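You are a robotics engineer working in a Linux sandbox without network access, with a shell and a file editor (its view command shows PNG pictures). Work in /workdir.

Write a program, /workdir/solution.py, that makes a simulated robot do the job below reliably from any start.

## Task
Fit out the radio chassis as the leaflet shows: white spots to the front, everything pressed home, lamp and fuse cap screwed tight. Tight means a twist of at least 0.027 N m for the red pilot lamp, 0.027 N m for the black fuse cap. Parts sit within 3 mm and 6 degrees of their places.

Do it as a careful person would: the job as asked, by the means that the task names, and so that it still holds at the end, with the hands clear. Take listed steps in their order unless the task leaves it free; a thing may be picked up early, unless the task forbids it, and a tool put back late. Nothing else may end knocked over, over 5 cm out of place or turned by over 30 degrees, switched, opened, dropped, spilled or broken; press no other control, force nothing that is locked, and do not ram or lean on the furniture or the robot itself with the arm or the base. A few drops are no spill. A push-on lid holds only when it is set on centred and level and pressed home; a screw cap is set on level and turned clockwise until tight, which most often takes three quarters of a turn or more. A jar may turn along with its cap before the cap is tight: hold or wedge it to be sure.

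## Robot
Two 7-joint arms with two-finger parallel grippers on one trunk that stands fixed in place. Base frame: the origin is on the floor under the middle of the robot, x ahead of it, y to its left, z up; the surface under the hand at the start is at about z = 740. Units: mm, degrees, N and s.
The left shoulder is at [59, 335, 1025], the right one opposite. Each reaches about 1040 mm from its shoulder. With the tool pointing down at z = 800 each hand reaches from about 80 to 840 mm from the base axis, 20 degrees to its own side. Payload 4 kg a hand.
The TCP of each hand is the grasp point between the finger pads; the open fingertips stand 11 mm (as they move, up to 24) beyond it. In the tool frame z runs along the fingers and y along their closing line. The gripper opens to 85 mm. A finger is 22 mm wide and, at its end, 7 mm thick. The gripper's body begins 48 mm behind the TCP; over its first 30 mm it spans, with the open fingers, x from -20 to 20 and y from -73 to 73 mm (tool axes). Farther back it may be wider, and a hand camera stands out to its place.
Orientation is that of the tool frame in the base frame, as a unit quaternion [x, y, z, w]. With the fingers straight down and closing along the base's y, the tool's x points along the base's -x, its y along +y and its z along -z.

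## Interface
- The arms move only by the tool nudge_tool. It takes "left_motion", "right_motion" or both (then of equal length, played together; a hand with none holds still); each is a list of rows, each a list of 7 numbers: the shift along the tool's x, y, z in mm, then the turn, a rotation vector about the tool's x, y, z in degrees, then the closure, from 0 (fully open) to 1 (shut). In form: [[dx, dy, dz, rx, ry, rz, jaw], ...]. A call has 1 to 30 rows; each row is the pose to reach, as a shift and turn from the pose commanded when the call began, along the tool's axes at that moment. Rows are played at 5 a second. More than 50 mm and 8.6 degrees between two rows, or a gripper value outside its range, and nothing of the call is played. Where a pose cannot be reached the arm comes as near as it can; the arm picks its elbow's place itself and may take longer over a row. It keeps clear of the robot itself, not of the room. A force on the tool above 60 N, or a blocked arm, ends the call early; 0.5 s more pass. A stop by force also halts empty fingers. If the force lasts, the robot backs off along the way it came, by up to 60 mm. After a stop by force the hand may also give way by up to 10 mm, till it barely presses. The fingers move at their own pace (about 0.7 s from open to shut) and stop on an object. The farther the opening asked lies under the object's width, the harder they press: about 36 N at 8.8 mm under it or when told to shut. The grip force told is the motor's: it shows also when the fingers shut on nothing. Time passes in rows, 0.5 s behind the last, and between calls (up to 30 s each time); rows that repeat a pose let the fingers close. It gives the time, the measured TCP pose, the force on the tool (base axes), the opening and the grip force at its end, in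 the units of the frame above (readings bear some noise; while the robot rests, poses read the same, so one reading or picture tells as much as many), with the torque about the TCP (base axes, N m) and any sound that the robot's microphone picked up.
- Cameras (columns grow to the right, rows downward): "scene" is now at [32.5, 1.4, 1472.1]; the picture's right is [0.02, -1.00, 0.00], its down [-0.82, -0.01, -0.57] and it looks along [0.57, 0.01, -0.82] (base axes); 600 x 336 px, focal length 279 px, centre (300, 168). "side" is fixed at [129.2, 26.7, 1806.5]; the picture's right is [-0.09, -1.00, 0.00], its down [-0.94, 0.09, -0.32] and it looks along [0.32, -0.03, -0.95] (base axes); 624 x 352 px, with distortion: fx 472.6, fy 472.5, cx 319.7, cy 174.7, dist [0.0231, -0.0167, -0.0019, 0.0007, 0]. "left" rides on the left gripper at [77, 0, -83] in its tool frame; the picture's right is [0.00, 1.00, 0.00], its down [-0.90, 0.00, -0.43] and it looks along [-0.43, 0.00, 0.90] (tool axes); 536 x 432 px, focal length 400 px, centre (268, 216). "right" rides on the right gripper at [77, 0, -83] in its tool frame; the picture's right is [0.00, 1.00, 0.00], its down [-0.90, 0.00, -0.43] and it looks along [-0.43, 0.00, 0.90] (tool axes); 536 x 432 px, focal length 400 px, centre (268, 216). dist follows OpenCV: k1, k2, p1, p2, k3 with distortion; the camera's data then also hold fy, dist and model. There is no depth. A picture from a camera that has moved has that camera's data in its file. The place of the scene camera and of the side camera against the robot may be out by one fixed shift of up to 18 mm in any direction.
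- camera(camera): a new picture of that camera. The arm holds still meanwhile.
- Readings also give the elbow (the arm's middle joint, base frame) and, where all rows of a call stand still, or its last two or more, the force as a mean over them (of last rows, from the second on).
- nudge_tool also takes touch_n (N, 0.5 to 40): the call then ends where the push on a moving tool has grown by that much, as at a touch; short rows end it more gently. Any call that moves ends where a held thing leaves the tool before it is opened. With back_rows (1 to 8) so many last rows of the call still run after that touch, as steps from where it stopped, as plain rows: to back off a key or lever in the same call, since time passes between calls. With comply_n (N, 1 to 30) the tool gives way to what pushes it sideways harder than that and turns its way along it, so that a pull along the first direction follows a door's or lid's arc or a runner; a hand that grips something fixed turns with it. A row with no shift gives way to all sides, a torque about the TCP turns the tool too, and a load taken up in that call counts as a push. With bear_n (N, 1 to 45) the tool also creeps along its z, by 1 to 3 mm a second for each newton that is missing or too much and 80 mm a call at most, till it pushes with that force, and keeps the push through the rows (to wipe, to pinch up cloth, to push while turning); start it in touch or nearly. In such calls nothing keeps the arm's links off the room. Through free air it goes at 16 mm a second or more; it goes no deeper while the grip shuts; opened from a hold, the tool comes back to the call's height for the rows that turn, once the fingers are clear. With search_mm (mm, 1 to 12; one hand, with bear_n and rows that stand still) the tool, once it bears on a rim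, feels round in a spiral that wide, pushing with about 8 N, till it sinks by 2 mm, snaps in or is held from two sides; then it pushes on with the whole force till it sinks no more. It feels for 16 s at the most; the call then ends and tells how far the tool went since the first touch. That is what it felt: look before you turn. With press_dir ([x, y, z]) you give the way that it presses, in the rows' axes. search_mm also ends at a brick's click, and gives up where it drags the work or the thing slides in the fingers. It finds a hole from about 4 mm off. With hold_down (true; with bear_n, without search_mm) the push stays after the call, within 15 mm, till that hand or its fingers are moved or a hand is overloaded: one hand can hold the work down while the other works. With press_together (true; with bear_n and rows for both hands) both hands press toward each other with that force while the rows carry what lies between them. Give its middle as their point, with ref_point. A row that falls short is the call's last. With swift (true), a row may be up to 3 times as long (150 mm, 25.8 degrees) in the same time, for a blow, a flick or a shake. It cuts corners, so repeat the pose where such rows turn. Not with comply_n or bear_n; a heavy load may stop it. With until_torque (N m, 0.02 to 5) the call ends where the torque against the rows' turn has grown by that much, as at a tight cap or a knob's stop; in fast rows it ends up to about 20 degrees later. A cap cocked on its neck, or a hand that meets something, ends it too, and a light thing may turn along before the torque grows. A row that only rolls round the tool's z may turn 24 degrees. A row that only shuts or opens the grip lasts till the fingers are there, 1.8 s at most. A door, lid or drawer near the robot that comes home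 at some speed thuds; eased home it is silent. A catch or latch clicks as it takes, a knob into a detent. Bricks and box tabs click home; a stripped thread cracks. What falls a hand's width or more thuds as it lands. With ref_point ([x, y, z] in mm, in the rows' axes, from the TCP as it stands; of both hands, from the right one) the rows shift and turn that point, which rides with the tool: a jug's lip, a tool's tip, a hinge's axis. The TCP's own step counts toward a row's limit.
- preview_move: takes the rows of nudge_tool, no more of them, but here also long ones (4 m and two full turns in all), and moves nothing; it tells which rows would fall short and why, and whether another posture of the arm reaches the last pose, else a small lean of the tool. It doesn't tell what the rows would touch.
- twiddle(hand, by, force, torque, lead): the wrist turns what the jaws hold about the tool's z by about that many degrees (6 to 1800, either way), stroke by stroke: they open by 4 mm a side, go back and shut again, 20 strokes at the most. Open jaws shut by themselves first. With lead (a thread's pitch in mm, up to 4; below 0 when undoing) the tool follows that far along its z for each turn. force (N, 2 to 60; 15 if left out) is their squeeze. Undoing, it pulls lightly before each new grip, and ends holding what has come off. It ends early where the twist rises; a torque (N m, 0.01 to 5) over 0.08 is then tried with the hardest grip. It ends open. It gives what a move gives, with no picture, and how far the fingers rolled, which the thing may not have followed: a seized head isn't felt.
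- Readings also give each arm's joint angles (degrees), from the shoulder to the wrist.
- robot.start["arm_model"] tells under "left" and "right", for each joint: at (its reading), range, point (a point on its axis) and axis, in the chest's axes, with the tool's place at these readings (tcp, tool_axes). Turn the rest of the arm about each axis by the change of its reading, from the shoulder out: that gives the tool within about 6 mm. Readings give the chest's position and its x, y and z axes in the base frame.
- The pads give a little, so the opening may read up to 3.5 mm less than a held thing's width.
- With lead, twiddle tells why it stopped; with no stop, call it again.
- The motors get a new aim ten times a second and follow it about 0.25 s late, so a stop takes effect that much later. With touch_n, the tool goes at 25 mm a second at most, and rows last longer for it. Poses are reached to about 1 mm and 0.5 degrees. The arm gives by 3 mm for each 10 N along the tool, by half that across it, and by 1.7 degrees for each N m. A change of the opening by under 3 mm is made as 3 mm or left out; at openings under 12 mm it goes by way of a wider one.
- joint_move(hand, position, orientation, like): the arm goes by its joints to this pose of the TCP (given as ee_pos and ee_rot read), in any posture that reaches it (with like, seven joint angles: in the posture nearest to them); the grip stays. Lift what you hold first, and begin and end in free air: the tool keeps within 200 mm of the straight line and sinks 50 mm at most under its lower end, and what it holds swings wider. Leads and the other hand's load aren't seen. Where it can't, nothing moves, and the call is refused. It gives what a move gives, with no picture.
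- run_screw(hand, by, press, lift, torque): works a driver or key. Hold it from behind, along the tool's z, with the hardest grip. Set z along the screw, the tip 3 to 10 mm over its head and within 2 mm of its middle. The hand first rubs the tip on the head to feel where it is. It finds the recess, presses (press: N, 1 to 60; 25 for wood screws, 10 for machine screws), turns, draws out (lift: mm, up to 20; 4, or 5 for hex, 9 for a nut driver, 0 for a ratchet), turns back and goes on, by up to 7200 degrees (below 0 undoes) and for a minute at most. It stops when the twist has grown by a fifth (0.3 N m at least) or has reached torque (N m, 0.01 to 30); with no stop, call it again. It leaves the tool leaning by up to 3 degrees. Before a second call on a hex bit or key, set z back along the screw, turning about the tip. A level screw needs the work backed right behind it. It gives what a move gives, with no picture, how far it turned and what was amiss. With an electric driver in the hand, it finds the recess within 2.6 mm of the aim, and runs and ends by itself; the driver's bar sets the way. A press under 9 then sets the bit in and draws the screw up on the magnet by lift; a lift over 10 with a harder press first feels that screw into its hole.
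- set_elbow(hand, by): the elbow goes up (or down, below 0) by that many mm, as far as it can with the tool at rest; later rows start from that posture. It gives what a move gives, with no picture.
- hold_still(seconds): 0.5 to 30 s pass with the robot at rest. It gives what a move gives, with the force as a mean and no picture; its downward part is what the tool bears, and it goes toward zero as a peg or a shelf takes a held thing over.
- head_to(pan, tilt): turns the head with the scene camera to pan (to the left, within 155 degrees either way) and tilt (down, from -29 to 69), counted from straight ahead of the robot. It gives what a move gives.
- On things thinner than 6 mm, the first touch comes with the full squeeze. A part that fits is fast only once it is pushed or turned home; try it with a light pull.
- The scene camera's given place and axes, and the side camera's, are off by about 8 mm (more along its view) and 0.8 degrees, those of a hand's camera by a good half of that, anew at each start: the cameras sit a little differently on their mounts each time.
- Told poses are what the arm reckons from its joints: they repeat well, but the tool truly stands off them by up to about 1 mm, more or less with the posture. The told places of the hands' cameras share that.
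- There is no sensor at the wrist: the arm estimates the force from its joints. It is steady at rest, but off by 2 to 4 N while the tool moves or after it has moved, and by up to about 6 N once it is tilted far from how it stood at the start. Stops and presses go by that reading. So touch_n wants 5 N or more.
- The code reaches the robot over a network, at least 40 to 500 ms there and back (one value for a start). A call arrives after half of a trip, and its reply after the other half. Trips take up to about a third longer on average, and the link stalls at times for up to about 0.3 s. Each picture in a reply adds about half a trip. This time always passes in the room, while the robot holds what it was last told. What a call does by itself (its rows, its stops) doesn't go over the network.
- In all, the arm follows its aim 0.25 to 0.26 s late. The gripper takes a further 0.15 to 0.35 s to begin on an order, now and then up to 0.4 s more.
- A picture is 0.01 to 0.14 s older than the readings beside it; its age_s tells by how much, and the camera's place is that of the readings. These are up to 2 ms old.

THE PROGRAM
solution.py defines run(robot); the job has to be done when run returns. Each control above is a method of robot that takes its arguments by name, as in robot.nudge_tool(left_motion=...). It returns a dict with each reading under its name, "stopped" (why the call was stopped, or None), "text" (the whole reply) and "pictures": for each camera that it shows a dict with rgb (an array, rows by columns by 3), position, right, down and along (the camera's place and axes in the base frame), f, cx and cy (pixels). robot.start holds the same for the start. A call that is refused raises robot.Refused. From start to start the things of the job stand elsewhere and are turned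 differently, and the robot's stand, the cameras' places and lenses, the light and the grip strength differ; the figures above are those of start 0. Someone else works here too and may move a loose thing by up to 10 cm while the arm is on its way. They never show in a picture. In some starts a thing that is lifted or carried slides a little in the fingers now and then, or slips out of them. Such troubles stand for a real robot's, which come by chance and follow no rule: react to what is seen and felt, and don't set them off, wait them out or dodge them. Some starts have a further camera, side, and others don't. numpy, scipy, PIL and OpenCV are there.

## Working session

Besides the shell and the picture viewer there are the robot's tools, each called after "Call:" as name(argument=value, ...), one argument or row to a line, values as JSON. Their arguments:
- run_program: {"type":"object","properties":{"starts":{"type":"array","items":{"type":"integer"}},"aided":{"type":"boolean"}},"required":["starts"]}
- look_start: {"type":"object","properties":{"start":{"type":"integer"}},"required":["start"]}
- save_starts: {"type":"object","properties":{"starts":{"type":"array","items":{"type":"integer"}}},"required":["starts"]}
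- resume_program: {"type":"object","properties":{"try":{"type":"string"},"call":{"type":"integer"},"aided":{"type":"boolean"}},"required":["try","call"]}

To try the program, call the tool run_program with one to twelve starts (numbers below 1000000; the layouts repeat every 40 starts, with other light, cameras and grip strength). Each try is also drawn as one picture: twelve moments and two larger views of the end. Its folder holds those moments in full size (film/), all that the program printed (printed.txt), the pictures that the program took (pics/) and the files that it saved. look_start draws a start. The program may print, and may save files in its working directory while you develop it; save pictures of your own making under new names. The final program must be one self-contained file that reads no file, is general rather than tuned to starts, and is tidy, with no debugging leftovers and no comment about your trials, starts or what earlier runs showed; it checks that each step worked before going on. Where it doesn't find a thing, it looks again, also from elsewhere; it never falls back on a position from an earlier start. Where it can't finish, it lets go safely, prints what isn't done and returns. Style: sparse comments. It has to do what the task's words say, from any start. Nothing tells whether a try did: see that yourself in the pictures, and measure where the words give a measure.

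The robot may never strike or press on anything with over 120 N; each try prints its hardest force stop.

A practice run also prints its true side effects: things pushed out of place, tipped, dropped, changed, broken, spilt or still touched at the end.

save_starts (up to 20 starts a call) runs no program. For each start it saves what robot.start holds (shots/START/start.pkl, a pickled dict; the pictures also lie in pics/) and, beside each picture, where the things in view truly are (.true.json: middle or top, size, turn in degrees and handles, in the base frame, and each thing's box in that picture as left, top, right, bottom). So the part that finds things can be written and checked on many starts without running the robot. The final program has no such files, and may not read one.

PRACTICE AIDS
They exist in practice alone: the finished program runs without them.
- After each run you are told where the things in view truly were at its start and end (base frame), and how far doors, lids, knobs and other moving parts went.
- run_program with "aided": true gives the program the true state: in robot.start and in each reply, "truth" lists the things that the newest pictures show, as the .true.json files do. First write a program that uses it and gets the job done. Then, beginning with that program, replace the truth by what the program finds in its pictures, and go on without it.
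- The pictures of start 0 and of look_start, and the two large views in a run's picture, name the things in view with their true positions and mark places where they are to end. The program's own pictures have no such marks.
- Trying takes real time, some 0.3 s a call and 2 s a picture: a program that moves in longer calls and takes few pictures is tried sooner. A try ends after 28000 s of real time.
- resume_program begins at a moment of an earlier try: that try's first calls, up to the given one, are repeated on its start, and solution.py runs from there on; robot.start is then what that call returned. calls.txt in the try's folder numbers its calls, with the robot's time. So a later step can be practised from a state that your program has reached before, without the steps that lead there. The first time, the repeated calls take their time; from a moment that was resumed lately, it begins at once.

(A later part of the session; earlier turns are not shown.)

View /workdir/pics/m.png

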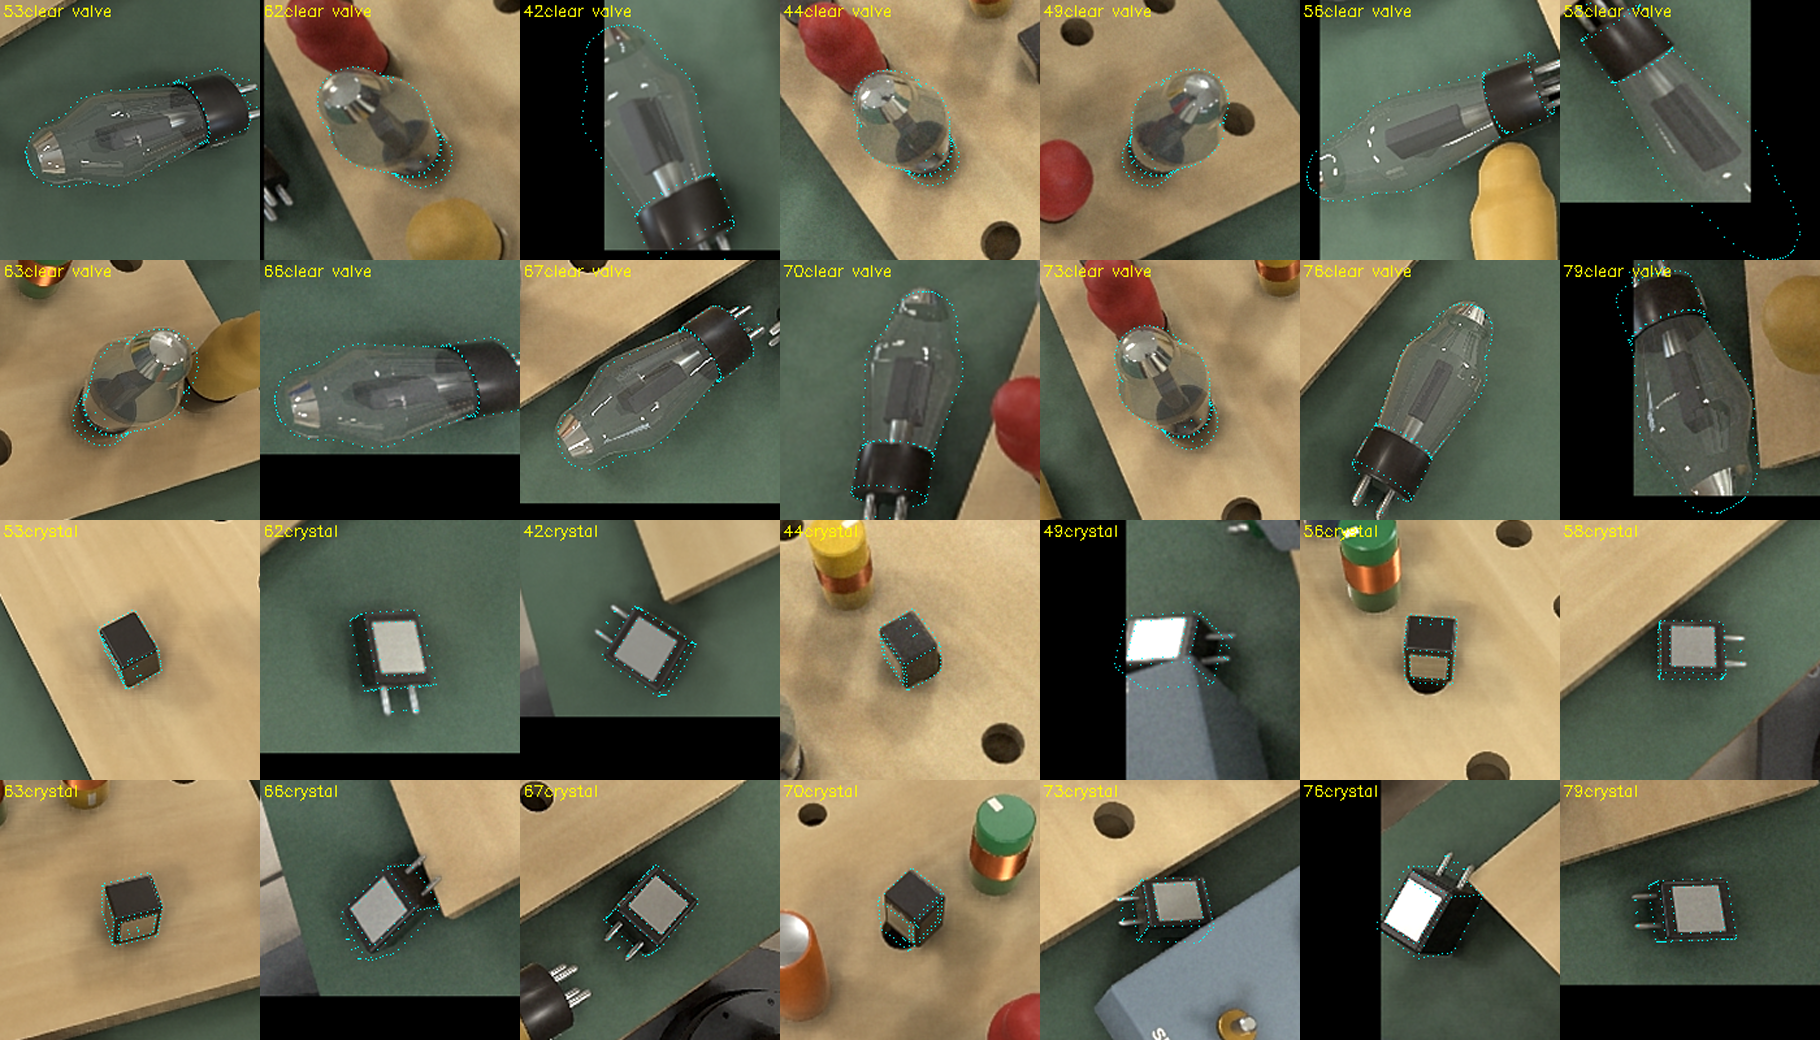

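```bash
cd /workdir && ls && ls src dev runs && wc -l src/* && cat src/a_model.py
```

```text
__pycache__
all_truth.txt
dev
pics
runs
shots
solution.py
src
start0
tools_list.py
dev:
ba.py
base.py
boards.pkl
build.sh
cal0.pkl
collect.py
geo.py
lib.py
log.py
meas.py
mont.py
pp.sh
sol.py
t_boards.py
t_cal.py
t_col.py
t_find.py
top.png

runs:
004_start0
005_start0
006_start0
007_start0
008_start0
009_start0
010_start53
010_start62
011_start53
011_start62
012_start42
012_start44
012_start49
012_start56
012_start58
012_start63
012_start66
012_start67
012_start70
012_start73
012_start76
012_start79

src:
a_model.py
b_arm.py
c_view.py
d_find.py
e_bench.py
g_scout.py
  400 src/a_model.py
  145 src/b_arm.py
  229 src/c_view.py
  110 src/d_find.py
  119 src/e_bench.py
   71 src/g_scout.py
 1074 total
"""Fits out the valve radio chassis in the order of its leaflet.

Lengths are in mm and angles in degrees; poses are 4 x 4 matrices in the base frame.
"""
import itertools
from functools import cached_property, lru_cache

import cv2
import numpy as np
from scipy.optimize import least_squares
from scipy.spatial.transform import Rotation

TABLE = 740.0
UP = np.array([0.0, 0.0, 1.0])


class Trouble(Exception):
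    """A step did not work out."""


# ---------------------------------------------------------------- geometry

def unit(v):
    v = np.asarray(v, float)
    return v / (np.linalg.norm(v, axis=-1, keepdims=True) + 1e-12)


def wrap(angle, period=360):
    return (angle + period / 2) % period - period / 2


def bearing(v):
    return np.degrees(np.arctan2(v[1], v[0]))


def shift(x=0.0, y=0.0, z=0.0):
    pose = np.eye(4)
    pose[:3, 3] = x, y, z
    return pose


def about(i, j, angle):
    pose = np.eye(4)
    pose[i, i] = pose[j, j] = np.cos(np.radians(angle))
    pose[j, i] = np.sin(np.radians(angle))
    pose[i, j] = -pose[j, i]
    return pose


def rx(angle):
    return about(1, 2, angle)


def ry(angle):
    return about(2, 0, angle)


def rz(angle):
    return about(0, 1, angle)


def turned(vector):
    pose = np.eye(4)
    pose[:3, :3] = cv2.Rodrigues(np.radians(vector, dtype=float))[0]
    return pose


def nudged(x):
    return shift(*x[:3]) @ rx(x[3]) @ ry(x[4]) @ rz(x[5])


def inverse(pose):
    out = np.eye(4)
    out[:3, :3] = pose[:3, :3].T
    out[:3, 3] = -pose[:3, 3] @ pose[:3, :3]
    return out


def to_world(pose, points):
    return np.asarray(points) @ pose[:3, :3].T + pose[:3, 3]


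def to_local(pose, points):
    return (np.asarray(points) - pose[:3, 3]) @ pose[:3, :3]


def lean(pose):
    """Angle between a pose's z axis and straight up."""
    return np.degrees(np.arccos(np.clip(pose[2, 2], -1, 1)))


def box_distance(points, low, high):
    d = np.maximum(np.asarray(low) - points, points - np.asarray(high))
    return np.linalg.norm(np.maximum(d, 0), axis=-1) + np.minimum(d.max(-1), 0)


def circle(x, y, z, radius, count=24):
    """Points and tangents of a level circle."""
    a = np.arange(count) * 2 * np.pi / count
    return (np.c_[x + radius * np.cos(a), y + radius * np.sin(a), z + 0 * a],
            np.c_[-np.sin(a), np.cos(a), 0 * a])


# ---------------------------------------------------------------- the things of the job

class Shape:
    """A part's body, from a profile of (height, radius, material of the band above).

    z runs from the foot (the pin ends) to the top, and the white spot faces -y. stem is the
    radius that the pins or the thread take up. With a depth, the cross-section is a
    rectangle whose half width is the radius.
    """

    def __init__(self, profile, stem=0.0, depth=None):
        self.stem, self.depth = stem, depth
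        self.z, self.r = np.array([p[:2] for p in profile], float).T
        self.base, self.height, self.radius = self.z[0], self.z[-1], self.r.max()
        self.middle = (self.base + self.height) / 2
        levels, materials = [profile[0][:2]], []
        for (z0, r0, material), (z1, r1, _) in zip(profile, profile[1:]):
            steps = int(np.ceil(np.hypot(z1 - z0, r1 - r0) / 4.5))
            levels += list(np.linspace((z0, r0), (z1, r1), steps + 1)[1:])
            materials += [material] * steps
        section = circle(0, 0, 0, 1, 32)[0]
        if depth:
            side = np.array([(1, y, 0) for y in (-1, -0.77, -0.5, -0.25, 0, 0.25, 0.5, 0.77)])
            section = np.concatenate([to_world(rz(90 * i), side) for i in range(4)]) * [1, depth / self.radius, 0]
        mesh = np.array([section * max(r, 0.01) + UP * z for z, r in levels])
        beside = np.roll(mesh, -1, 1)
        cross = np.cross(beside[1:] - mesh[:-1], mesh[1:] - beside[:-1]) / 2
        self.mesh, self.materials = mesh, np.repeat(np.array(materials)[:, None], 32, 1)
        self.centres = (mesh[:-1] + mesh[1:] + beside[:-1] + beside[1:]) / 4
        self.normals, self.areas = unit(cross), np.linalg.norm(cross, axis=-1)
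        if depth:
            self.materials[abs(self.centres[..., 0]) > 0.77 * self.radius] = profile[0][2]
        pins = section * [stem, 2 if depth else stem, 0]
        self.hull = np.r_[mesh[:, ::2].reshape(-1, 3), pins[::4]]
        self.pins = np.concatenate([0.7 * pins[::4] + UP * z for z in (2, 5, 8)]) if stem else np.zeros((0, 3))

    @cached_property
    def rests(self):
        """Ways to rest on a level at the origin, as (manner, poses, heights at which its colour may be centred)."""
        ways = [("level", rx(0)), ("level", rx(90)), ("leaning", rx(35)), ("leaning", rx(70)), ("leaning", rx(110))]
        ways += [("level", rx(180))] * int(self.height < 80) + [("sunk", rx(0))] * bool(self.stem)
        ways += [("level", rx(90) @ rz(90))] * bool(self.depth)
        rests = []
        for manner, turn in ways:
            pose, upright = turn @ shift(z=-self.middle), abs(turn[2, 2]) > 0.99
            heights = to_world(pose, self.mesh if manner == "sunk" else self.hull)[..., 2]
            spins = range(0, 360, 24) if not upright else range(0, 180, 15) if self.depth else [0]
            slides = [0] if upright else np.array([-0.3, 0, 0.3]) * (self.height - self.base)
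            poses = [shift(z=-heights.min()) @ rz(spin) @ shift(y=slide) @ pose for spin in spins for slide in slides]
            rests.append((manner, np.array(poses), [-heights.min(), np.ptp(heights)][:1 + upright]))
        return rests

    def radius_at(self, z):
        return np.interp(z, self.z[1:-1], self.r[1:-1])

    def distance(self, points):
        z = points[..., 2]
        if self.depth:
            side = np.maximum(abs(points[..., 0]) - self.radius, abs(points[..., 1]) - self.depth)
            stem = np.maximum(abs(points[..., 0]) - self.stem, abs(points[..., 1]) - 2)
        else:
            rho = np.hypot(points[..., 0], points[..., 1])
            side, stem = rho - self.radius_at(z), rho - self.stem
        body = np.maximum(side, np.maximum(self.base - z, z - self.height))
        return np.minimum(body, np.maximum(stem, np.maximum(-z, z - self.base))) if self.stem else body

    def edges(self, eye):
        """The outline, creases and colour borders that the eye sees.

        Returns points, tangents that run anticlockwise round the face beside them, and its material.
        """
        front = ((eye - self.centres) * self.normals).sum(-1) > 0
        beside = np.roll(self.mesh, -1, 1)
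        corners = self.mesh[:-1], beside[:-1], beside[1:], self.mesh[1:], self.mesh[:-1]
        found = []
        for k, (by, axis) in enumerate(((1, 0), (-1, 1), (-1, 0), (1, 1))):
            crease = (self.normals * np.roll(self.normals, by, axis)).sum(-1) < 0.6
            border = self.materials != np.roll(self.materials, by, axis)
            chosen = front & (~np.roll(front, by, axis) | (by > 0) & (crease | border))
            chosen &= np.linalg.norm(corners[k + 1] - corners[k], axis=-1) > 0.3
            inner = np.roll(front, by, axis) & ~border
            found.append((corners[k][chosen], corners[k + 1][chosen], np.where(inner, "", self.materials)[chosen]))
        a, b, materials = map(np.concatenate, zip(*found))
        points = (a + b) / 2
        rays = points[:, None] + unit(eye - points)[:, None] * np.arange(8, 70, 8)[:, None]
        free = self.distance(rays).min(1) > -0.3
        return points[free], unit(b - a)[free], materials[free]


def valve_shape(material, bulb):
    base = [(13, 0, "black"), (13, 14.5, "black"), (33, 14.5, "black"), (33, 13.8, material)]
    return Shape(base + [(z, r, material) for z, r in bulb], stem=10)


def coil_shape(material, winding):
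    return Shape([(13, 0, material), (13, 14, material), (31, 14, "copper"), (31 + winding, 14, material),
                  (64, 14, material), (64, 0, None)], stem=9.5)


def knob_shape(material, radius):
    return Shape([(0, 0, material), (0, radius, material), (13, radius - 0.8, material),
                  (17, radius - 1.8, material), (18, radius / 2, material), (18, 0, None)])


SLIM_BULB = [(42, 14.5), (64, 16.5), (70, 16.2), (78, 12.2), (86, 11.3), (91, 8.8), (94, 4.8), (95, 0)]
GREY_BULB = [(42, 15), (68, 19), (76, 18.6), (86, 14), (94, 13.2), (100, 10.2), (104, 5), (105, 0)]
CLEAR_BULB = [(42, 15), (71, 20), (79, 19.6), (90, 14.8), (100, 13.8), (107, 10.6), (111, 5.4), (112, 0)]
LAMP = Shape([(10, 0, "red"), (10, 8, "red"), (23, 8, "red"), (28, 6, "red"), (30.5, 2.8, "red"),
              (31, 0, None)], stem=4.8)
FUSE_CAP = Shape([(10, 0, "black"), (10, 9.4, "black"), (26, 9.2, "black"), (26, 0, None)], stem=4.8)
CAPACITOR = Shape([(13, 0, "orange"), (13, 15, "orange"), (72.5, 15, "orange"), (73, 12.7, "metal"),
                   (73, 0, None)], stem=9.5)
CRYSTAL = Shape([(11, 0, "black"), (11, 12, "black"), (15.5, 12, "metal"), (36.5, 12, "black"),
                 (41, 12, "black"), (41, 0, None)], stem=7.5, depth=10)
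CAN = Shape([(0, 0, "mirror"), (0, 23.5, "mirror"), (61, 23.5, "metal"), (64, 20.5, "metal"), (64, 0, None)])

# The chroma of a material in shade and in gloss, and its spread in hue and in brightness.
MATERIALS = {
    "baize": ((-0.18, -0.20, 3.1), (-0.16, -0.15, 4.5), 0.035, 0.30),
    "wood": ((0.19, -0.37, 4.0), (0.13, -0.28, 5.1), 0.028, 0.25),
    "enamel": ((-0.11, 0.02, 3.8), (-0.07, 0.04, 4.7), 0.028, 0.30),
    "black": ((0.08, -0.16, 3.0), (0.06, -0.06, 3.8), 0.07, 0.25),
    "grey": ((0.04, -0.09, 4.2), (0.01, -0.03, 4.75), 0.03, 0.20),
    "metal": ((0.04, -0.08, 4.6), (0.00, -0.01, 5.6), 0.04, 0.25),
    "cream": ((0.10, -0.29, 4.95), (0.07, -0.22, 5.35), 0.02, 0.15),
    "brown": ((0.38, -0.32, 3.7), (0.24, -0.13, 4.4), 0.06, 0.30),
    "gold": ((0.27, -0.78, 4.2), (0.21, -0.54, 4.65), 0.045, 0.30),
    "yellow": ((0.23, -1.45, 4.4), (0.18, -0.85, 4.7), 0.07, 0.35),
    "copper": ((0.68, -0.90, 3.8), (0.44, -0.50, 4.5), 0.10, 0.50),
    "orange": ((0.66, -1.10, 4.15), (0.48, -0.52, 4.45), 0.08, 0.35),
    "red": ((1.25, -0.25, 4.0), (0.70, -0.10, 4.4), 0.11, 0.45),
    "green": ((-0.75, -0.52, 4.1), (-0.40, -0.35, 4.5), 0.07, 0.40),
    "blue": ((-0.45, 0.55, 4.2), (-0.22, 0.28, 4.5), 0.07, 0.45),
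}


class Part:
    """kind: screw, push (no pins) or plug. socket: its place on the chassis.

    entry and home are the heights of its foot over the chassis top when it rests on the
    mouth of its socket and when it is home. period: the turn after which it looks the same.
    """

    def __init__(self, name, shape, colour, kind, socket, entry=0.0, home=None, period=0):
        self.name, self.shape, self.colour, self.kind = name, shape, colour, kind
        self.socket, self.entry, self.period = socket, entry, period
        self.home = -shape.base if home is None else home
        self.pose = None
        self.spot_known = period != 360
        self.fitted = False

    @property
    def centre(self):
        return to_world(self.pose, UP * self.shape.middle)

    def distance(self, points):
        return self.shape.distance(to_local(self.pose, points))

    def hides(self, points, eye):
        toward = unit(eye - points)
        along = ((self.centre - points) * toward).sum(-1, keepdims=True)
        near = np.linalg.norm(points + along * toward - self.centre, axis=-1) < self.shape.height / 2 + 12
        steps = np.maximum(along[near] + np.linspace(-0.6, 0.6, 31) * (self.shape.height + 10), 1.5)
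        hidden = np.zeros(near.shape, bool)
        hidden[near] = (self.distance(points[near][:, None] + toward[near][:, None] * steps[..., None]) < 0.5).any(-1)
        return hidden

    def bounds(self):
        ends = to_world(self.pose, [0 * UP, self.shape.height * UP])
        return ends.min(0) - self.shape.radius, ends.max(0) + self.shape.radius


def leaflet_steps():
    def plug(name, shape, colour, socket):
        return Part(name, shape, colour, "plug", socket, period=360)

    small_knob = knob_shape("brown", 13)
    return [
        [Part("pilot lamp", LAMP, "red", "screw", (56, -68), 11, 2),
         Part("fuse cap", FUSE_CAP, "black", "screw", (138, -12), 11, 2)],
        [Part("tuning knob", knob_shape("cream", 19), "cream", "push", (-122, -68), 16, 4),
         Part("volume knob", small_knob, "brown", "push", (-60, -68), 16, 4),
         Part("tone knob", small_knob, "brown", "push", (-4, -68), 16, 4)],
        [plug("capacitor", CAPACITOR, "orange", (88, -6)),
         Part("crystal", CRYSTAL, "black", "plug", (118, -66), period=180)],
        [plug("blue coil", coil_shape("blue", 8), "blue", (22, 0)),
         plug("yellow coil", coil_shape("yellow", 14), "yellow", (-50, 0)),
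         plug("green coil", coil_shape("green", 20), "green", (-122, 0))],
        [Part(f"can over the {colour} coil", CAN, "metal", "push", (x, 0), 8, 0)
         for colour, x in (("green", -122), ("yellow", -50), ("blue", 22))],
        [plug("clear valve", valve_shape("glass", CLEAR_BULB), "black", (55, 66)),
         plug("grey valve", valve_shape("grey", GREY_BULB), "grey", (-6, 66)),
         plug("gold valve", valve_shape("gold", SLIM_BULB), "gold", (-67, 66)),
         plug("red valve", valve_shape("red", SLIM_BULB), "red", (-128, 66))],
    ]


class Blocks:
    """A solid made of boxes, each given by its lowest and highest corner."""

    def __init__(self, boxes, pose=None):
        self.boxes, self.pose = np.array(boxes, float), pose
        self.corners = np.array([list(itertools.product(*box.T)) for box in self.boxes])

    def distance(self, points):
        local = to_local(self.pose, points)
        return np.min([box_distance(local, *box) for box in self.boxes], 0)

    def bounds(self):
        corners = to_world(self.pose, self.corners)
        return corners.min((0, 1)), corners.max((0, 1))

    def hides(self, points, eye, margin=-0.3):
        start = to_local(self.pose, eye)
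        ray = np.moveaxis(to_local(self.pose, points) - start + 1e-9, -1, 0)
        hidden = np.zeros(points.shape[:-1], bool)
        for low, high in self.boxes + [[-margin], [margin]] - start:
            enter, leave = 0.0, 1.0
            for k in range(3):
                a, b = low[k] / ray[k], high[k] / ray[k]
                enter, leave = np.maximum(enter, np.minimum(a, b)), np.minimum(leave, np.maximum(a, b))
            hidden |= enter < leave
        return hidden


class Board(Blocks):
    """A box on the table, posed by the middle of its top. discs: (x, y, radius, colour) on it."""

    def __init__(self, name, half, height, colour, discs=(), blocks=()):
        super().__init__([((-half[0], -half[1], -height), (half[0], half[1], 0)), *blocks])
        self.name, self.half, self.top = name, np.array(half, float), TABLE + height
        self.colour, self.discs = colour, discs

    def covers(self, points, margin=0.0):
        return (abs(to_local(self.pose, points)[..., :2]) < self.half + margin).all(-1)

    def edges(self):
        curves = [circle(x, y, 0, r) for x, y, r, _ in self.discs]
        corners = np.array([(1, 1, 0), (-1, 1, 0), (-1, -1, 0), (1, -1, 0)]) * [*self.half, 0]
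        for a, b in zip(corners, np.roll(corners, 1, 0)):
            curves.append((np.linspace(a, b, 22)[1:-1], np.tile(unit(b - a), (20, 1))))
        points, tangents = map(np.concatenate, zip(*curves))
        return points, tangents, np.full(len(points), "")


RINGS = [(-128, 66, (135, 42, 38)), (-67, 66, (150, 115, 56)), (-6, 66, (112, 110, 108)),
         (55, 66, (170, 168, 158)), (88, -6, (170, 88, 40))]
RACK_HOLES = [(x, y, 10.3) for y in (0, 90) for x in (-90, -30, 30, 90)] + [(30, -90, 8.2)]
WOOD, BAKELITE, BAIZE = (160, 130, 90), (80, 56, 46), (62, 82, 64)


def make_boards():
    discs = [(x, y, 21.9, colour) for x, y, colour in RINGS] + [(118, -66, 15, (62, 50, 46))]
    discs += [(x, y, 12.7, BAKELITE) for x, y, _ in RINGS] + [(x, 0, 12.7, BAKELITE) for x in (-122, -50, 22)]
    posts = [(x, -68, 4, 16) for x in (-122, -60, -4)] + [(56, -68, 8.5, 11), (138, -12, 8.5, 11)]
    fittings = [((95, 30, 0), (155, 100, 52))] + [((x - r, y - r, 0), (x + r, y + r, h)) for x, y, r, h in posts]
    wedge = [((-216, 18 * i - 21, 0), (216, 170, 35 * i + 35)) for i in range(8)]
    return (Board("chassis", (159.5, 99.5), 54, (90, 97, 100), discs, fittings),
            Board("rack", (125, 135), 19, WOOD, [(*hole, (50, 40, 26)) for hole in RACK_HOLES]),
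            Board("tray", (125, 135), 19, WOOD),
            Board("leaflet", (213, 20), 0, (120, 118, 108), blocks=wedge))


# ---------------------------------------------------------------- the hand

def tip_length(opening):
    """How far the fingertips stand beyond the TCP."""
    return 24.3 - 57 * (1 - np.sqrt(1 - (opening / 114 - 0.1045) ** 2))


def finger_boxes(opening):
    h, e, wide = opening / 2, tip_length(opening), 61 + 0.15 * opening
    one = [(11, h, h + 7, e - 38, e), (8, h + 7, h + 13.5, e - 40, e - 6), (14, h - 1, h + 16, e - 58, e - 38),
           (14, h + 16, h + 32, e - 60, e - 43), (19, 0.6 * h, (h + 38 + wide) / 2, e - 76, e - 58),
           (20, 20, wide, -95, e - 76)]
    return [box for x, y0, y1, z0, z1 in one
            for box in (((-x, y0, z0), (x, y1, z1)), ((-x, -y1, z0), (x, -y0, z1)))]


HAND_BOXES = [((-20, -30, -100), (20, 30, -48)), ((-57, -17, -119), (-30, 17, -81)),
              ((62, -22, -116), (100, 22, -80)), ((35, -46, -173), (81, 46, -139))]


def box_points(low, high, spacing):
    axes = [np.linspace(a, b, int(np.ceil((b - a) / spacing)) + 1) for a, b in zip(low, high)]
    points = np.stack(np.meshgrid(*axes), -1).reshape(-1, 3)
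    return points[box_distance(points, low, high) > -1e-6]


@lru_cache(maxsize=None)
def hand_points(opening):
    """Points on the hand and wrist in the tool frame, and the room that each should have."""
    fingers = finger_boxes(opening)
    tips = np.concatenate([box_points(*box, 7.5) for box in fingers[:4]])
    links = np.concatenate([box_points(*box, 14) for box in fingers[4:] + HAND_BOXES])
    wrist = np.concatenate([circle(0, 0, z, 39 if z > -200 else 48, 14)[0] for z in range(-100, -370, -24)])
    return np.r_[tips, links, wrist], np.repeat([0.0, 2.0, 5.0], [len(tips), len(links), len(wrist)])
```

```bash
cd /workdir && cat src/b_arm.py src/c_view.py
```

```text
# ---------------------------------------------------------------- the arms

def tilt_and_spin(pose):
    """A tool's lean from straight down, as a level rotation vector, and its turn about the vertical."""
    axis = np.cross(pose[:3, 2], UP)
    tilt = unit(axis) * (180 - lean(pose))
    return np.r_[tilt[:2], bearing((turned(-tilt) @ pose)[:3, 0])]


def tool_pose(position, angles):
    return shift(*position) @ turned([angles[0], angles[1], 0]) @ rz(angles[2]) @ rx(180)


def between(start, goal, step=40.0, turn=0.0):
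    """Poses a row apart along a straight line; the spin goes the way that is nearest to turn."""
    first, move = tilt_and_spin(start), goal[:3, 3] - start[:3, 3]
    change = tilt_and_spin(goal) - first
    change[2] = turn + wrap(change[2] - turn)
    count = max(np.linalg.norm(move) / step, (np.linalg.norm(change) + 0.4 * np.linalg.norm(change[:2])) / 8.3)
    shares = np.linspace(0, 1, int(np.ceil(count - 1e-4)) + 1)[1:]
    return [tool_pose(start[:3, 3] + share * move, first + share * change) for share in shares]


class Arm:
    def __init__(self, robot, side):
        self.robot, self.side, self.sign = robot, side, 1 if side == "left" else -1
        self.reply = robot.start
        model = robot.start["arm_model"][side]
        joints = np.array(model["point"]) + robot.start["chest position"]
        self.shoulder = joints[1]
        self.upper, self.fore = np.linalg.norm(joints[3] - joints[1]), np.linalg.norm(joints[5] - joints[3])
        self.hand = np.linalg.norm(np.subtract(model["tcp"], model["point"][5]))
        self.flange = np.eye(4)
        self.flange[:3, :3] = self.forward(model["at"])[:3, :3].T @ np.transpose(model["tool_axes"])
        self.aim = self.pose
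        self.jaw = 0.0
        self.sounds = ""
        self.load = self.grasp = None
        self.mount_error = np.zeros(6)
        self.gain = np.ones(3)

    @property
    def pose(self):
        pose = shift(*self.reply[self.side + "_ee_pos"])
        pose[:3, :3] = Rotation.from_quat(self.reply[self.side + "_ee_rot"]).as_matrix()
        return pose

    @property
    def joints(self):
        return np.array(self.reply[self.side + "_joint angles"])

    @property
    def opening(self):
        return self.reply[self.side + "_grip_width"]

    @property
    def force(self):
        return np.array(self.reply[self.side + "_force"])

    def forward(self, q):
        s = self.sign
        elbow = shift(*self.shoulder) @ rz(-s * q[0]) @ ry(q[1]) @ rz(s * q[2]) @ shift(z=self.upper)
        wrist = elbow @ ry(q[3]) @ shift(z=self.fore)
        return wrist @ rz(s * q[4]) @ ry(q[5]) @ rz(s * q[6]) @ shift(z=self.hand) @ self.flange

    def slack(self, pose):
        """How much farther the wrist could be from the shoulder."""
        return self.upper + self.fore - 10 - np.linalg.norm(to_world(pose, -self.hand * UP) - self.shoulder)

    def posture(self, pose):
        """Joint angles for a pose, with the elbow up and room left in every joint, or None."""
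        span = to_world(pose, -self.hand * UP) - self.shoulder
        d, a, b, s = np.linalg.norm(span), self.upper, self.fore, self.sign
        if self.slack(pose) < 0 or d < 275 or span[0] < 60:
            return None
        bend = np.degrees(np.arccos((d * d - a * a - b * b) / (2 * a * b)))
        pitch = np.degrees(np.arccos(span[2] / d) - np.arccos((d * d + a * a - b * b) / (2 * a * d)))
        for swivel in (0, -12, 12, -25, 25) if pitch > 12 else (0,):
            q = [-s * bearing(span), pitch, 0.0]
            upper = (rz(bearing(span)) @ ry(pitch))[:3, :3]
            if swivel:
                upper = Rotation.from_rotvec(unit(span) * s * swivel, degrees=True).as_matrix() @ upper
                q = Rotation.from_matrix(upper).as_euler("ZYZ", degrees=True) * [-s, 1, s]
            wrist = (upper @ ry(bend)[:3, :3]).T @ pose[:3, :3] @ self.flange[:3, :3].T
            if wrist[2, 2] < 0.97:
                w = Rotation.from_matrix(wrist).as_euler("ZYZ", degrees=True) * [s, 1, s]
                if abs(w[0]) < 150 and w[1] < 111 and abs(w[2]) < 164:
                    return np.r_[q, bend, w]
        return None

    def effort(self, pose):
        return abs(self.posture(pose)[6] - self.joints[6])

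    def call(self, tool, **arguments):
        try:
            self.reply = getattr(self.robot, tool)(**arguments)
        except self.robot.Refused as refusal:
            raise Trouble(f"{tool} was refused: {refusal}") from None
        self.sounds += " " + str(self.reply.get("heard", ""))
        return self.reply["stopped"]

    def play(self, poses, **options):
        """Runs through the poses; returns why it stopped early, or None."""
        for first in range(0, len(poses), 21):
            steps = inverse(self.aim) @ np.array(poses[first:first + 21])
            turns = Rotation.from_matrix(steps[:, :3, :3]).as_rotvec(degrees=True)
            rows = np.c_[steps[:, :3, 3], turns, [self.jaw] * len(steps)].round(4).tolist()
            stopped = self.call("nudge_tool", **{self.side + "_motion": rows}, **options)
            self.aim = self.pose if stopped or "bear_n" in options else poses[first + len(rows) - 1]
            if stopped:
                return stopped
        return None

    def line(self, goal, step=35.0, **options):
        return self.play(between(self.aim, goal, step), **options)

    def set_opening(self, opening):
        jaw = float(np.clip(1 - opening / 85, 0, 1))
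        if jaw != self.jaw or abs(self.opening - opening) > 3:
            self.jaw = jaw
            self.play([self.aim])

    def route(self, goal, height):
        """Poses that lead up to the height, across and down to the goal, within the joints' ranges."""
        joints = np.linspace(self.joints, self.posture(goal), 16)
        turn = wrap(np.diff([tilt_and_spin(self.forward(q))[2] for q in joints])).sum()
        above = [shift(z=max(height - pose[2, 3], 0)) @ pose for pose in (self.aim, goal)]
        poses = between(self.aim, above[0]) + between(*above, turn=turn) + between(above[1], goal)
        for i, pose in enumerate(poses):
            inward = unit((self.shoulder - to_world(pose, -self.hand * UP))[:2])
            poses[i] = shift(*inward * max(-1.2 * self.slack(pose), 0)) @ pose
        return poses

    def swing(self, pose):
        stopped = self.call("joint_move", hand=self.side, like=self.posture(pose).tolist(),
                            position=pose[:3, 3].tolist(),
                            orientation=Rotation.from_matrix(pose[:3, :3]).as_quat().tolist())
        self.aim = self.pose if stopped else pose
        return stopped

    def is_at(self, pose):
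        miss = inverse(pose) @ self.pose
        return np.linalg.norm(miss[:3, 3]) < 4 and np.trace(miss[:3, :3]) > 2.998


# ---------------------------------------------------------------- pictures

class View:
    """A picture with the place of its camera."""

    def __init__(self, picture, mount_error=np.zeros(6), gain=np.ones(3), fingers=None):
        self.f, self.c = picture["f"], np.array([picture["cx"], picture["cy"]]) - 0.5
        self.raw = np.asarray(picture["rgb"], np.float32)
        if picture.get("dist") is not None:
            lens, ideal = (np.array([[self.f, 0, self.c[0]], [0, fy, self.c[1]], [0, 0, 1]])
                           for fy in (picture["fy"], self.f))
            self.raw = cv2.undistort(self.raw, lens, np.asarray(picture["dist"], float), None, ideal)
        self.size = np.array(self.raw.shape[1::-1])
        self.told = shift(*picture["position"])
        self.told[:3, :3] = np.transpose([picture["right"], picture["down"], picture["along"]])
        self.fingers = fingers
        self.correct(mount_error, gain)

    def correct(self, mount_error, gain):
        self.pose = self.told @ nudged(mount_error)
        self.eye = self.pose[:3, 3]
        self.rgb = self.raw * np.float32(gain)
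        self.smooth = cv2.GaussianBlur(self.rgb, (0, 0), 0.7)
        self.chroma, self.maps = chroma(self.smooth), {}

    def project(self, points, pose=None):
        local = to_local(self.pose if pose is None else pose, points)
        return local[..., :2] / np.maximum(local[..., 2:], 1) * self.f + self.c

    def on_level(self, pixels, z):
        flat = (np.asarray(pixels, float) - self.c) / self.f
        ray = flat @ self.pose[:3, :2].T + self.pose[:3, 2]
        return self.eye + ray * (z - self.eye[2]) / np.minimum(ray[..., 2:], -1e-3)

    @staticmethod
    def sample(image, pixels):
        """image at an array of pixels with two leading dimensions."""
        return cv2.remap(image, pixels.astype(np.float32), None, cv2.INTER_LINEAR, borderMode=cv2.BORDER_REPLICATE)

    def sees(self, points, solids=()):
        pixels = self.project(points)
        seen = ((pixels > 2) & (pixels < self.size - 3)).all(-1)
        if self.fingers:
            seen[seen] = ~self.fingers.hides(points[seen], self.eye, 0.8)
        for solid in solids:
            seen[seen] = ~solid.hides(points[seen], self.eye)
        return seen

    def likeness(self, material):
        if material not in self.maps:
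            shade, gloss, hue, brightness = map(np.float32, MATERIALS[material])
            spread = np.array([hue, hue, brightness])
            offset, run = (self.chroma - shade) / spread, (gloss - shade) / spread
            offset -= np.clip(offset @ run / (run @ run), 0, 1)[..., None] * run
            self.maps[material] = 1 / (1 + ((offset * offset) @ np.ones(3, np.float32) / 5) ** 2)
        return self.maps[material]

    def evidence(self, material):
        """Per pixel, from 1 where it shows the material to -1 where it shows bare furniture."""
        ground = np.max([self.likeness(m) for m in ("baize", "wood", "enamel")], 0)
        if material == "pins":
            glint = cv2.morphologyEx(np.log(self.smooth.min(-1) + 15), cv2.MORPH_TOPHAT, np.ones((9, 9)))
            return cv2.blur(cv2.dilate(np.clip(glint * 3 - 0.5, -0.3, 1), np.ones((5, 5))), (5, 5))
        if material == "mirror":
            return 0.5 - 0.3 * ground
        if material == "glass":
            return (0.9 - ground * 1.2) * (np.linalg.norm(self.chroma[..., :2], axis=-1) < 0.42)
        return self.likeness(material) - ground

    def paint(self, image, points, value, rim=3):
        """Fills the outline of a convex body."""
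        points = points[to_local(self.pose, points)[:, 2] > 10]
        if len(points) > 2:
            outline = cv2.convexHull(self.project(points).round().astype(np.int32))
            cv2.polylines(cv2.fillConvexPoly(image, outline, value), [outline], True, value, rim)


def level_grid(pose, half, cell):
    """Points of a level grid round a pose; rows run along its y, columns along its x."""
    x, y = np.meshgrid(*(np.arange(-int(h / cell), int(h / cell) + 1) * cell for h in half))
    return to_world(pose, np.stack([x, y, 0 * x], -1))


def chroma(rgb):
    """Red and blue against green, and brightness, all as logarithms."""
    log = np.log(np.maximum(rgb, 0) + 6)
    return np.stack([log[..., 0] - log[..., 1], log[..., 2] - log[..., 1], log.mean(-1)], -1).astype(np.float32)


def plan_photo(views, grid, solids=()):
    """The mean chroma that the views show at a grid of points; nan where none sees."""
    total, weight = 0.0, 0.0
    for view in views:
        seen = view.sees(grid, solids)[..., None]
        total, weight = total + seen * view.sample(view.chroma, view.project(grid)), weight + seen
    return np.float32(np.where(weight > 0, total / np.maximum(weight, 1), np.nan))


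def match_board(board, views, centre, reach, yaws, cell, solids=()):
    """The pose within reach of centre at which a drawing of the board fits best, and the fit."""
    plan = level_grid(np.eye(4), board.half + 14, cell)[..., :2]
    inside = (abs(plan) < board.half).all(-1)
    if board.top == TABLE:
        inside = np.logical_or.accumulate(inside)
    drawing = np.where(inside[..., None], board.colour, BAIZE).astype(np.float32)
    for x, y, radius, colour in board.discs:
        drawing[np.linalg.norm(plan - [x, y], axis=-1) < radius] = colour
    weights = np.float32([1, 1, 0.4])
    drawing = chroma(cv2.GaussianBlur(drawing, (0, 0), 0.8)) * weights
    origin = shift(centre[0], centre[1], board.top)
    grid = level_grid(origin, [np.hypot(*board.half + 14) + reach] * 2, cell)
    photo = plan_photo(views, grid, solids) * weights
    photo = np.where(np.isnan(photo), drawing.mean((0, 1)), photo)
    best = (None, -1.0)
    for yaw in yaws:
        cells = level_grid(rz(yaw), board.half + 14 + reach, cell)[..., :2] / cell + len(grid) // 2
        scores = cv2.matchTemplate(View.sample(photo, cells), drawing, cv2.TM_CCOEFF_NORMED)
        x, y = np.meshgrid(*((np.arange(n) - (n - 1) / 2) * cell for n in scores.shape[::-1]))
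        i = np.where(np.hypot(x, y) <= reach, scores, -1).argmax()
        if scores.flat[i] > best[1]:
            best = origin @ rz(yaw) @ shift(x.flat[i], y.flat[i]), float(scores.flat[i])
    return best


def find_edges(view, pixels, normals, materials, reach):
    """Offsets along the normals to the likeliest edges, and how distinct these are."""
    steps = np.arange(-reach - 1.5, reach + 1.6, 0.5)
    lines = pixels[:, None] + normals[:, None] * steps[:, None]
    sideways = normals[:, None, ::-1] * [1, -1]
    colours = sum(view.sample(view.smooth, lines + k * sideways) for k in (-1.2, 0, 1.2)) / 3
    change = np.linalg.norm(colours[:, 2:] - colours[:, :-2], axis=-1)
    inner = change[:, 1:-1]
    contrast = inner / np.sqrt(colours[:, 2:-2].mean(-1) + 20)
    peak = (inner >= change[:, :-2]) & (inner > change[:, 2:])
    merit = peak * np.sqrt(contrast) * np.exp(-0.5 * (steps[2:-2] / reach) ** 2)
    for material in set(materials) & set(MATERIALS):
        own = view.sample(view.likeness(material), lines[materials == material])
        own = np.pad(own, ((0, 0), (3, 3)), "edge")
        merit[materials == material] *= 1 + 0.7 * (own[:, :-10] - own[:, 10:])
    row, i = np.arange(len(pixels)), merit.argmax(1)
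    before, at, after = change[row, i], change[row, i + 1], change[row, i + 2]
    offset = steps[2:-2][i] + 0.25 * np.clip((after - before) / (2 * at - before - after + 1e-6), -1, 1)
    return offset, np.clip(contrast[row, i] * peak[row, i] / 0.6 - 0.35, 0, 1)


def fit_edges(views, outline, draw, spread, reaches=(5, 4, 3, 2, 1.5)):
    """Moves a model till its edges lie on those of the pictures.

    outline(view, x) gives the model's visible edges, as Shape.edges does, and
    draw(view, x, points) their pixels, for the unknowns x, which are near 0 within spread.
    Returns x, the share of edge points that found an edge, and how many there were.
    """
    spread = np.asarray(spread, float)
    x, support, count = np.zeros(len(spread)), 0.0, 0
    for reach in reaches:
        slopes, offsets, weights = [], [], []
        for view in views:
            points, tangents, materials = outline(view, x)
            if len(points) == 0:
                continue
            pixels = draw(view, x, points)
            normals = unit(draw(view, x, points + 0.3 * tangents) - pixels)[:, ::-1] * [-1, 1]
            offset, weight = find_edges(view, pixels, normals, materials, reach)
            slopes.append(np.transpose([((draw(view, x + 0.01 * d, points) - pixels) * normals).sum(1) / 0.01
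                                        for d in np.eye(len(x))]))
            offsets.append(offset)
            weights.append(weight)
        if not slopes:
            return x, 0.0, 0
        slope, offset, weight = map(np.concatenate, (slopes, offsets, weights))
        step = np.zeros(len(x))
        for scale in (0.7 * reach, 0.45 * reach, 0.3 * reach, 0.3 * reach):
            w = weight / (1 + ((offset - slope @ step) / max(scale, 0.6)) ** 2) ** 2 / 2
            step = np.linalg.solve(slope.T * w @ slope + np.diag(spread ** -2), slope.T * w @ offset - x / spread ** 2)
        x = x + step
        support, count = float(np.mean(weight * (abs(offset - slope @ step) < 0.9))), len(offset)
    return x, support, count


def board_outline(board, view, pose, solids):
    edges = board.edges()
    seen = view.sees(to_world(pose, edges[0]), solids)
    return [column[seen] for column in edges]


def refine_board(board, pose, views, solids=()):
    def moved(x):
        return pose @ shift(x[0], x[1]) @ rz(x[2])

    outlines = {view: board_outline(board, view, pose, solids) for view in views}
    x, support, count = fit_edges(views, lambda view, x: outlines[view],
                                  lambda view, x, points: view.project(to_world(moved(x), points)), (5, 5, 2))
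    return moved(x), support, count


def calibrate_camera(chassis, views):
    """From views at several wrist turns: the error of the camera's mount and the chassis pose."""
    rough = {}
    for view in views:
        yaw = bearing(chassis.pose[:3, 0])
        pose, _ = match_board(chassis, [view], chassis.pose[:3, 3], 24, yaw + np.arange(-2, 2.1), 2)
        points = board_outline(chassis, view, pose, [chassis])[0]
        x, support, _ = fit_edges([view], lambda v, x: board_outline(chassis, v, pose, [chassis]),
                                  lambda v, x, p: v.project(to_world(pose @ nudged(x), p)),
                                  (6, 6, 10, 0.6, 0.6, 2), (12, 10, 8, 6, 4, 3, 2, 1.5))
        if support > 0.45:
            rough[view] = points, view.project(to_world(pose @ nudged(x), points))
    if len(rough) < 3:
        raise Trouble("the chassis is not clear in the hand camera")

    def chassis_pose(x):
        return chassis.pose @ shift(x[6], x[7]) @ rz(x[8])

    def misses(x):
        seen = [view.project(to_world(chassis_pose(x), points), view.told @ nudged(x)) - pixels
                for view, (points, pixels) in rough.items()]
        return np.r_[np.concatenate(seen).ravel(), x[:6] / [3, 3, 6, 0.25, 0.25, 0.25]]

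    solution = least_squares(misses, np.zeros(9), loss="soft_l1")
    return solution.x[:6], chassis_pose(solution.x), float(np.sqrt(np.mean(solution.fun ** 2)))


def colour_gain(chassis, views):
    """The factors that give the chassis its known colour."""
    grid = level_grid(chassis.pose, chassis.half - 5, 6)
    colours = [view.sample(view.raw, view.project(grid))[view.sees(grid, [chassis])] for view in views]
    return chassis.colour / np.median(np.concatenate(colours), 0)
```

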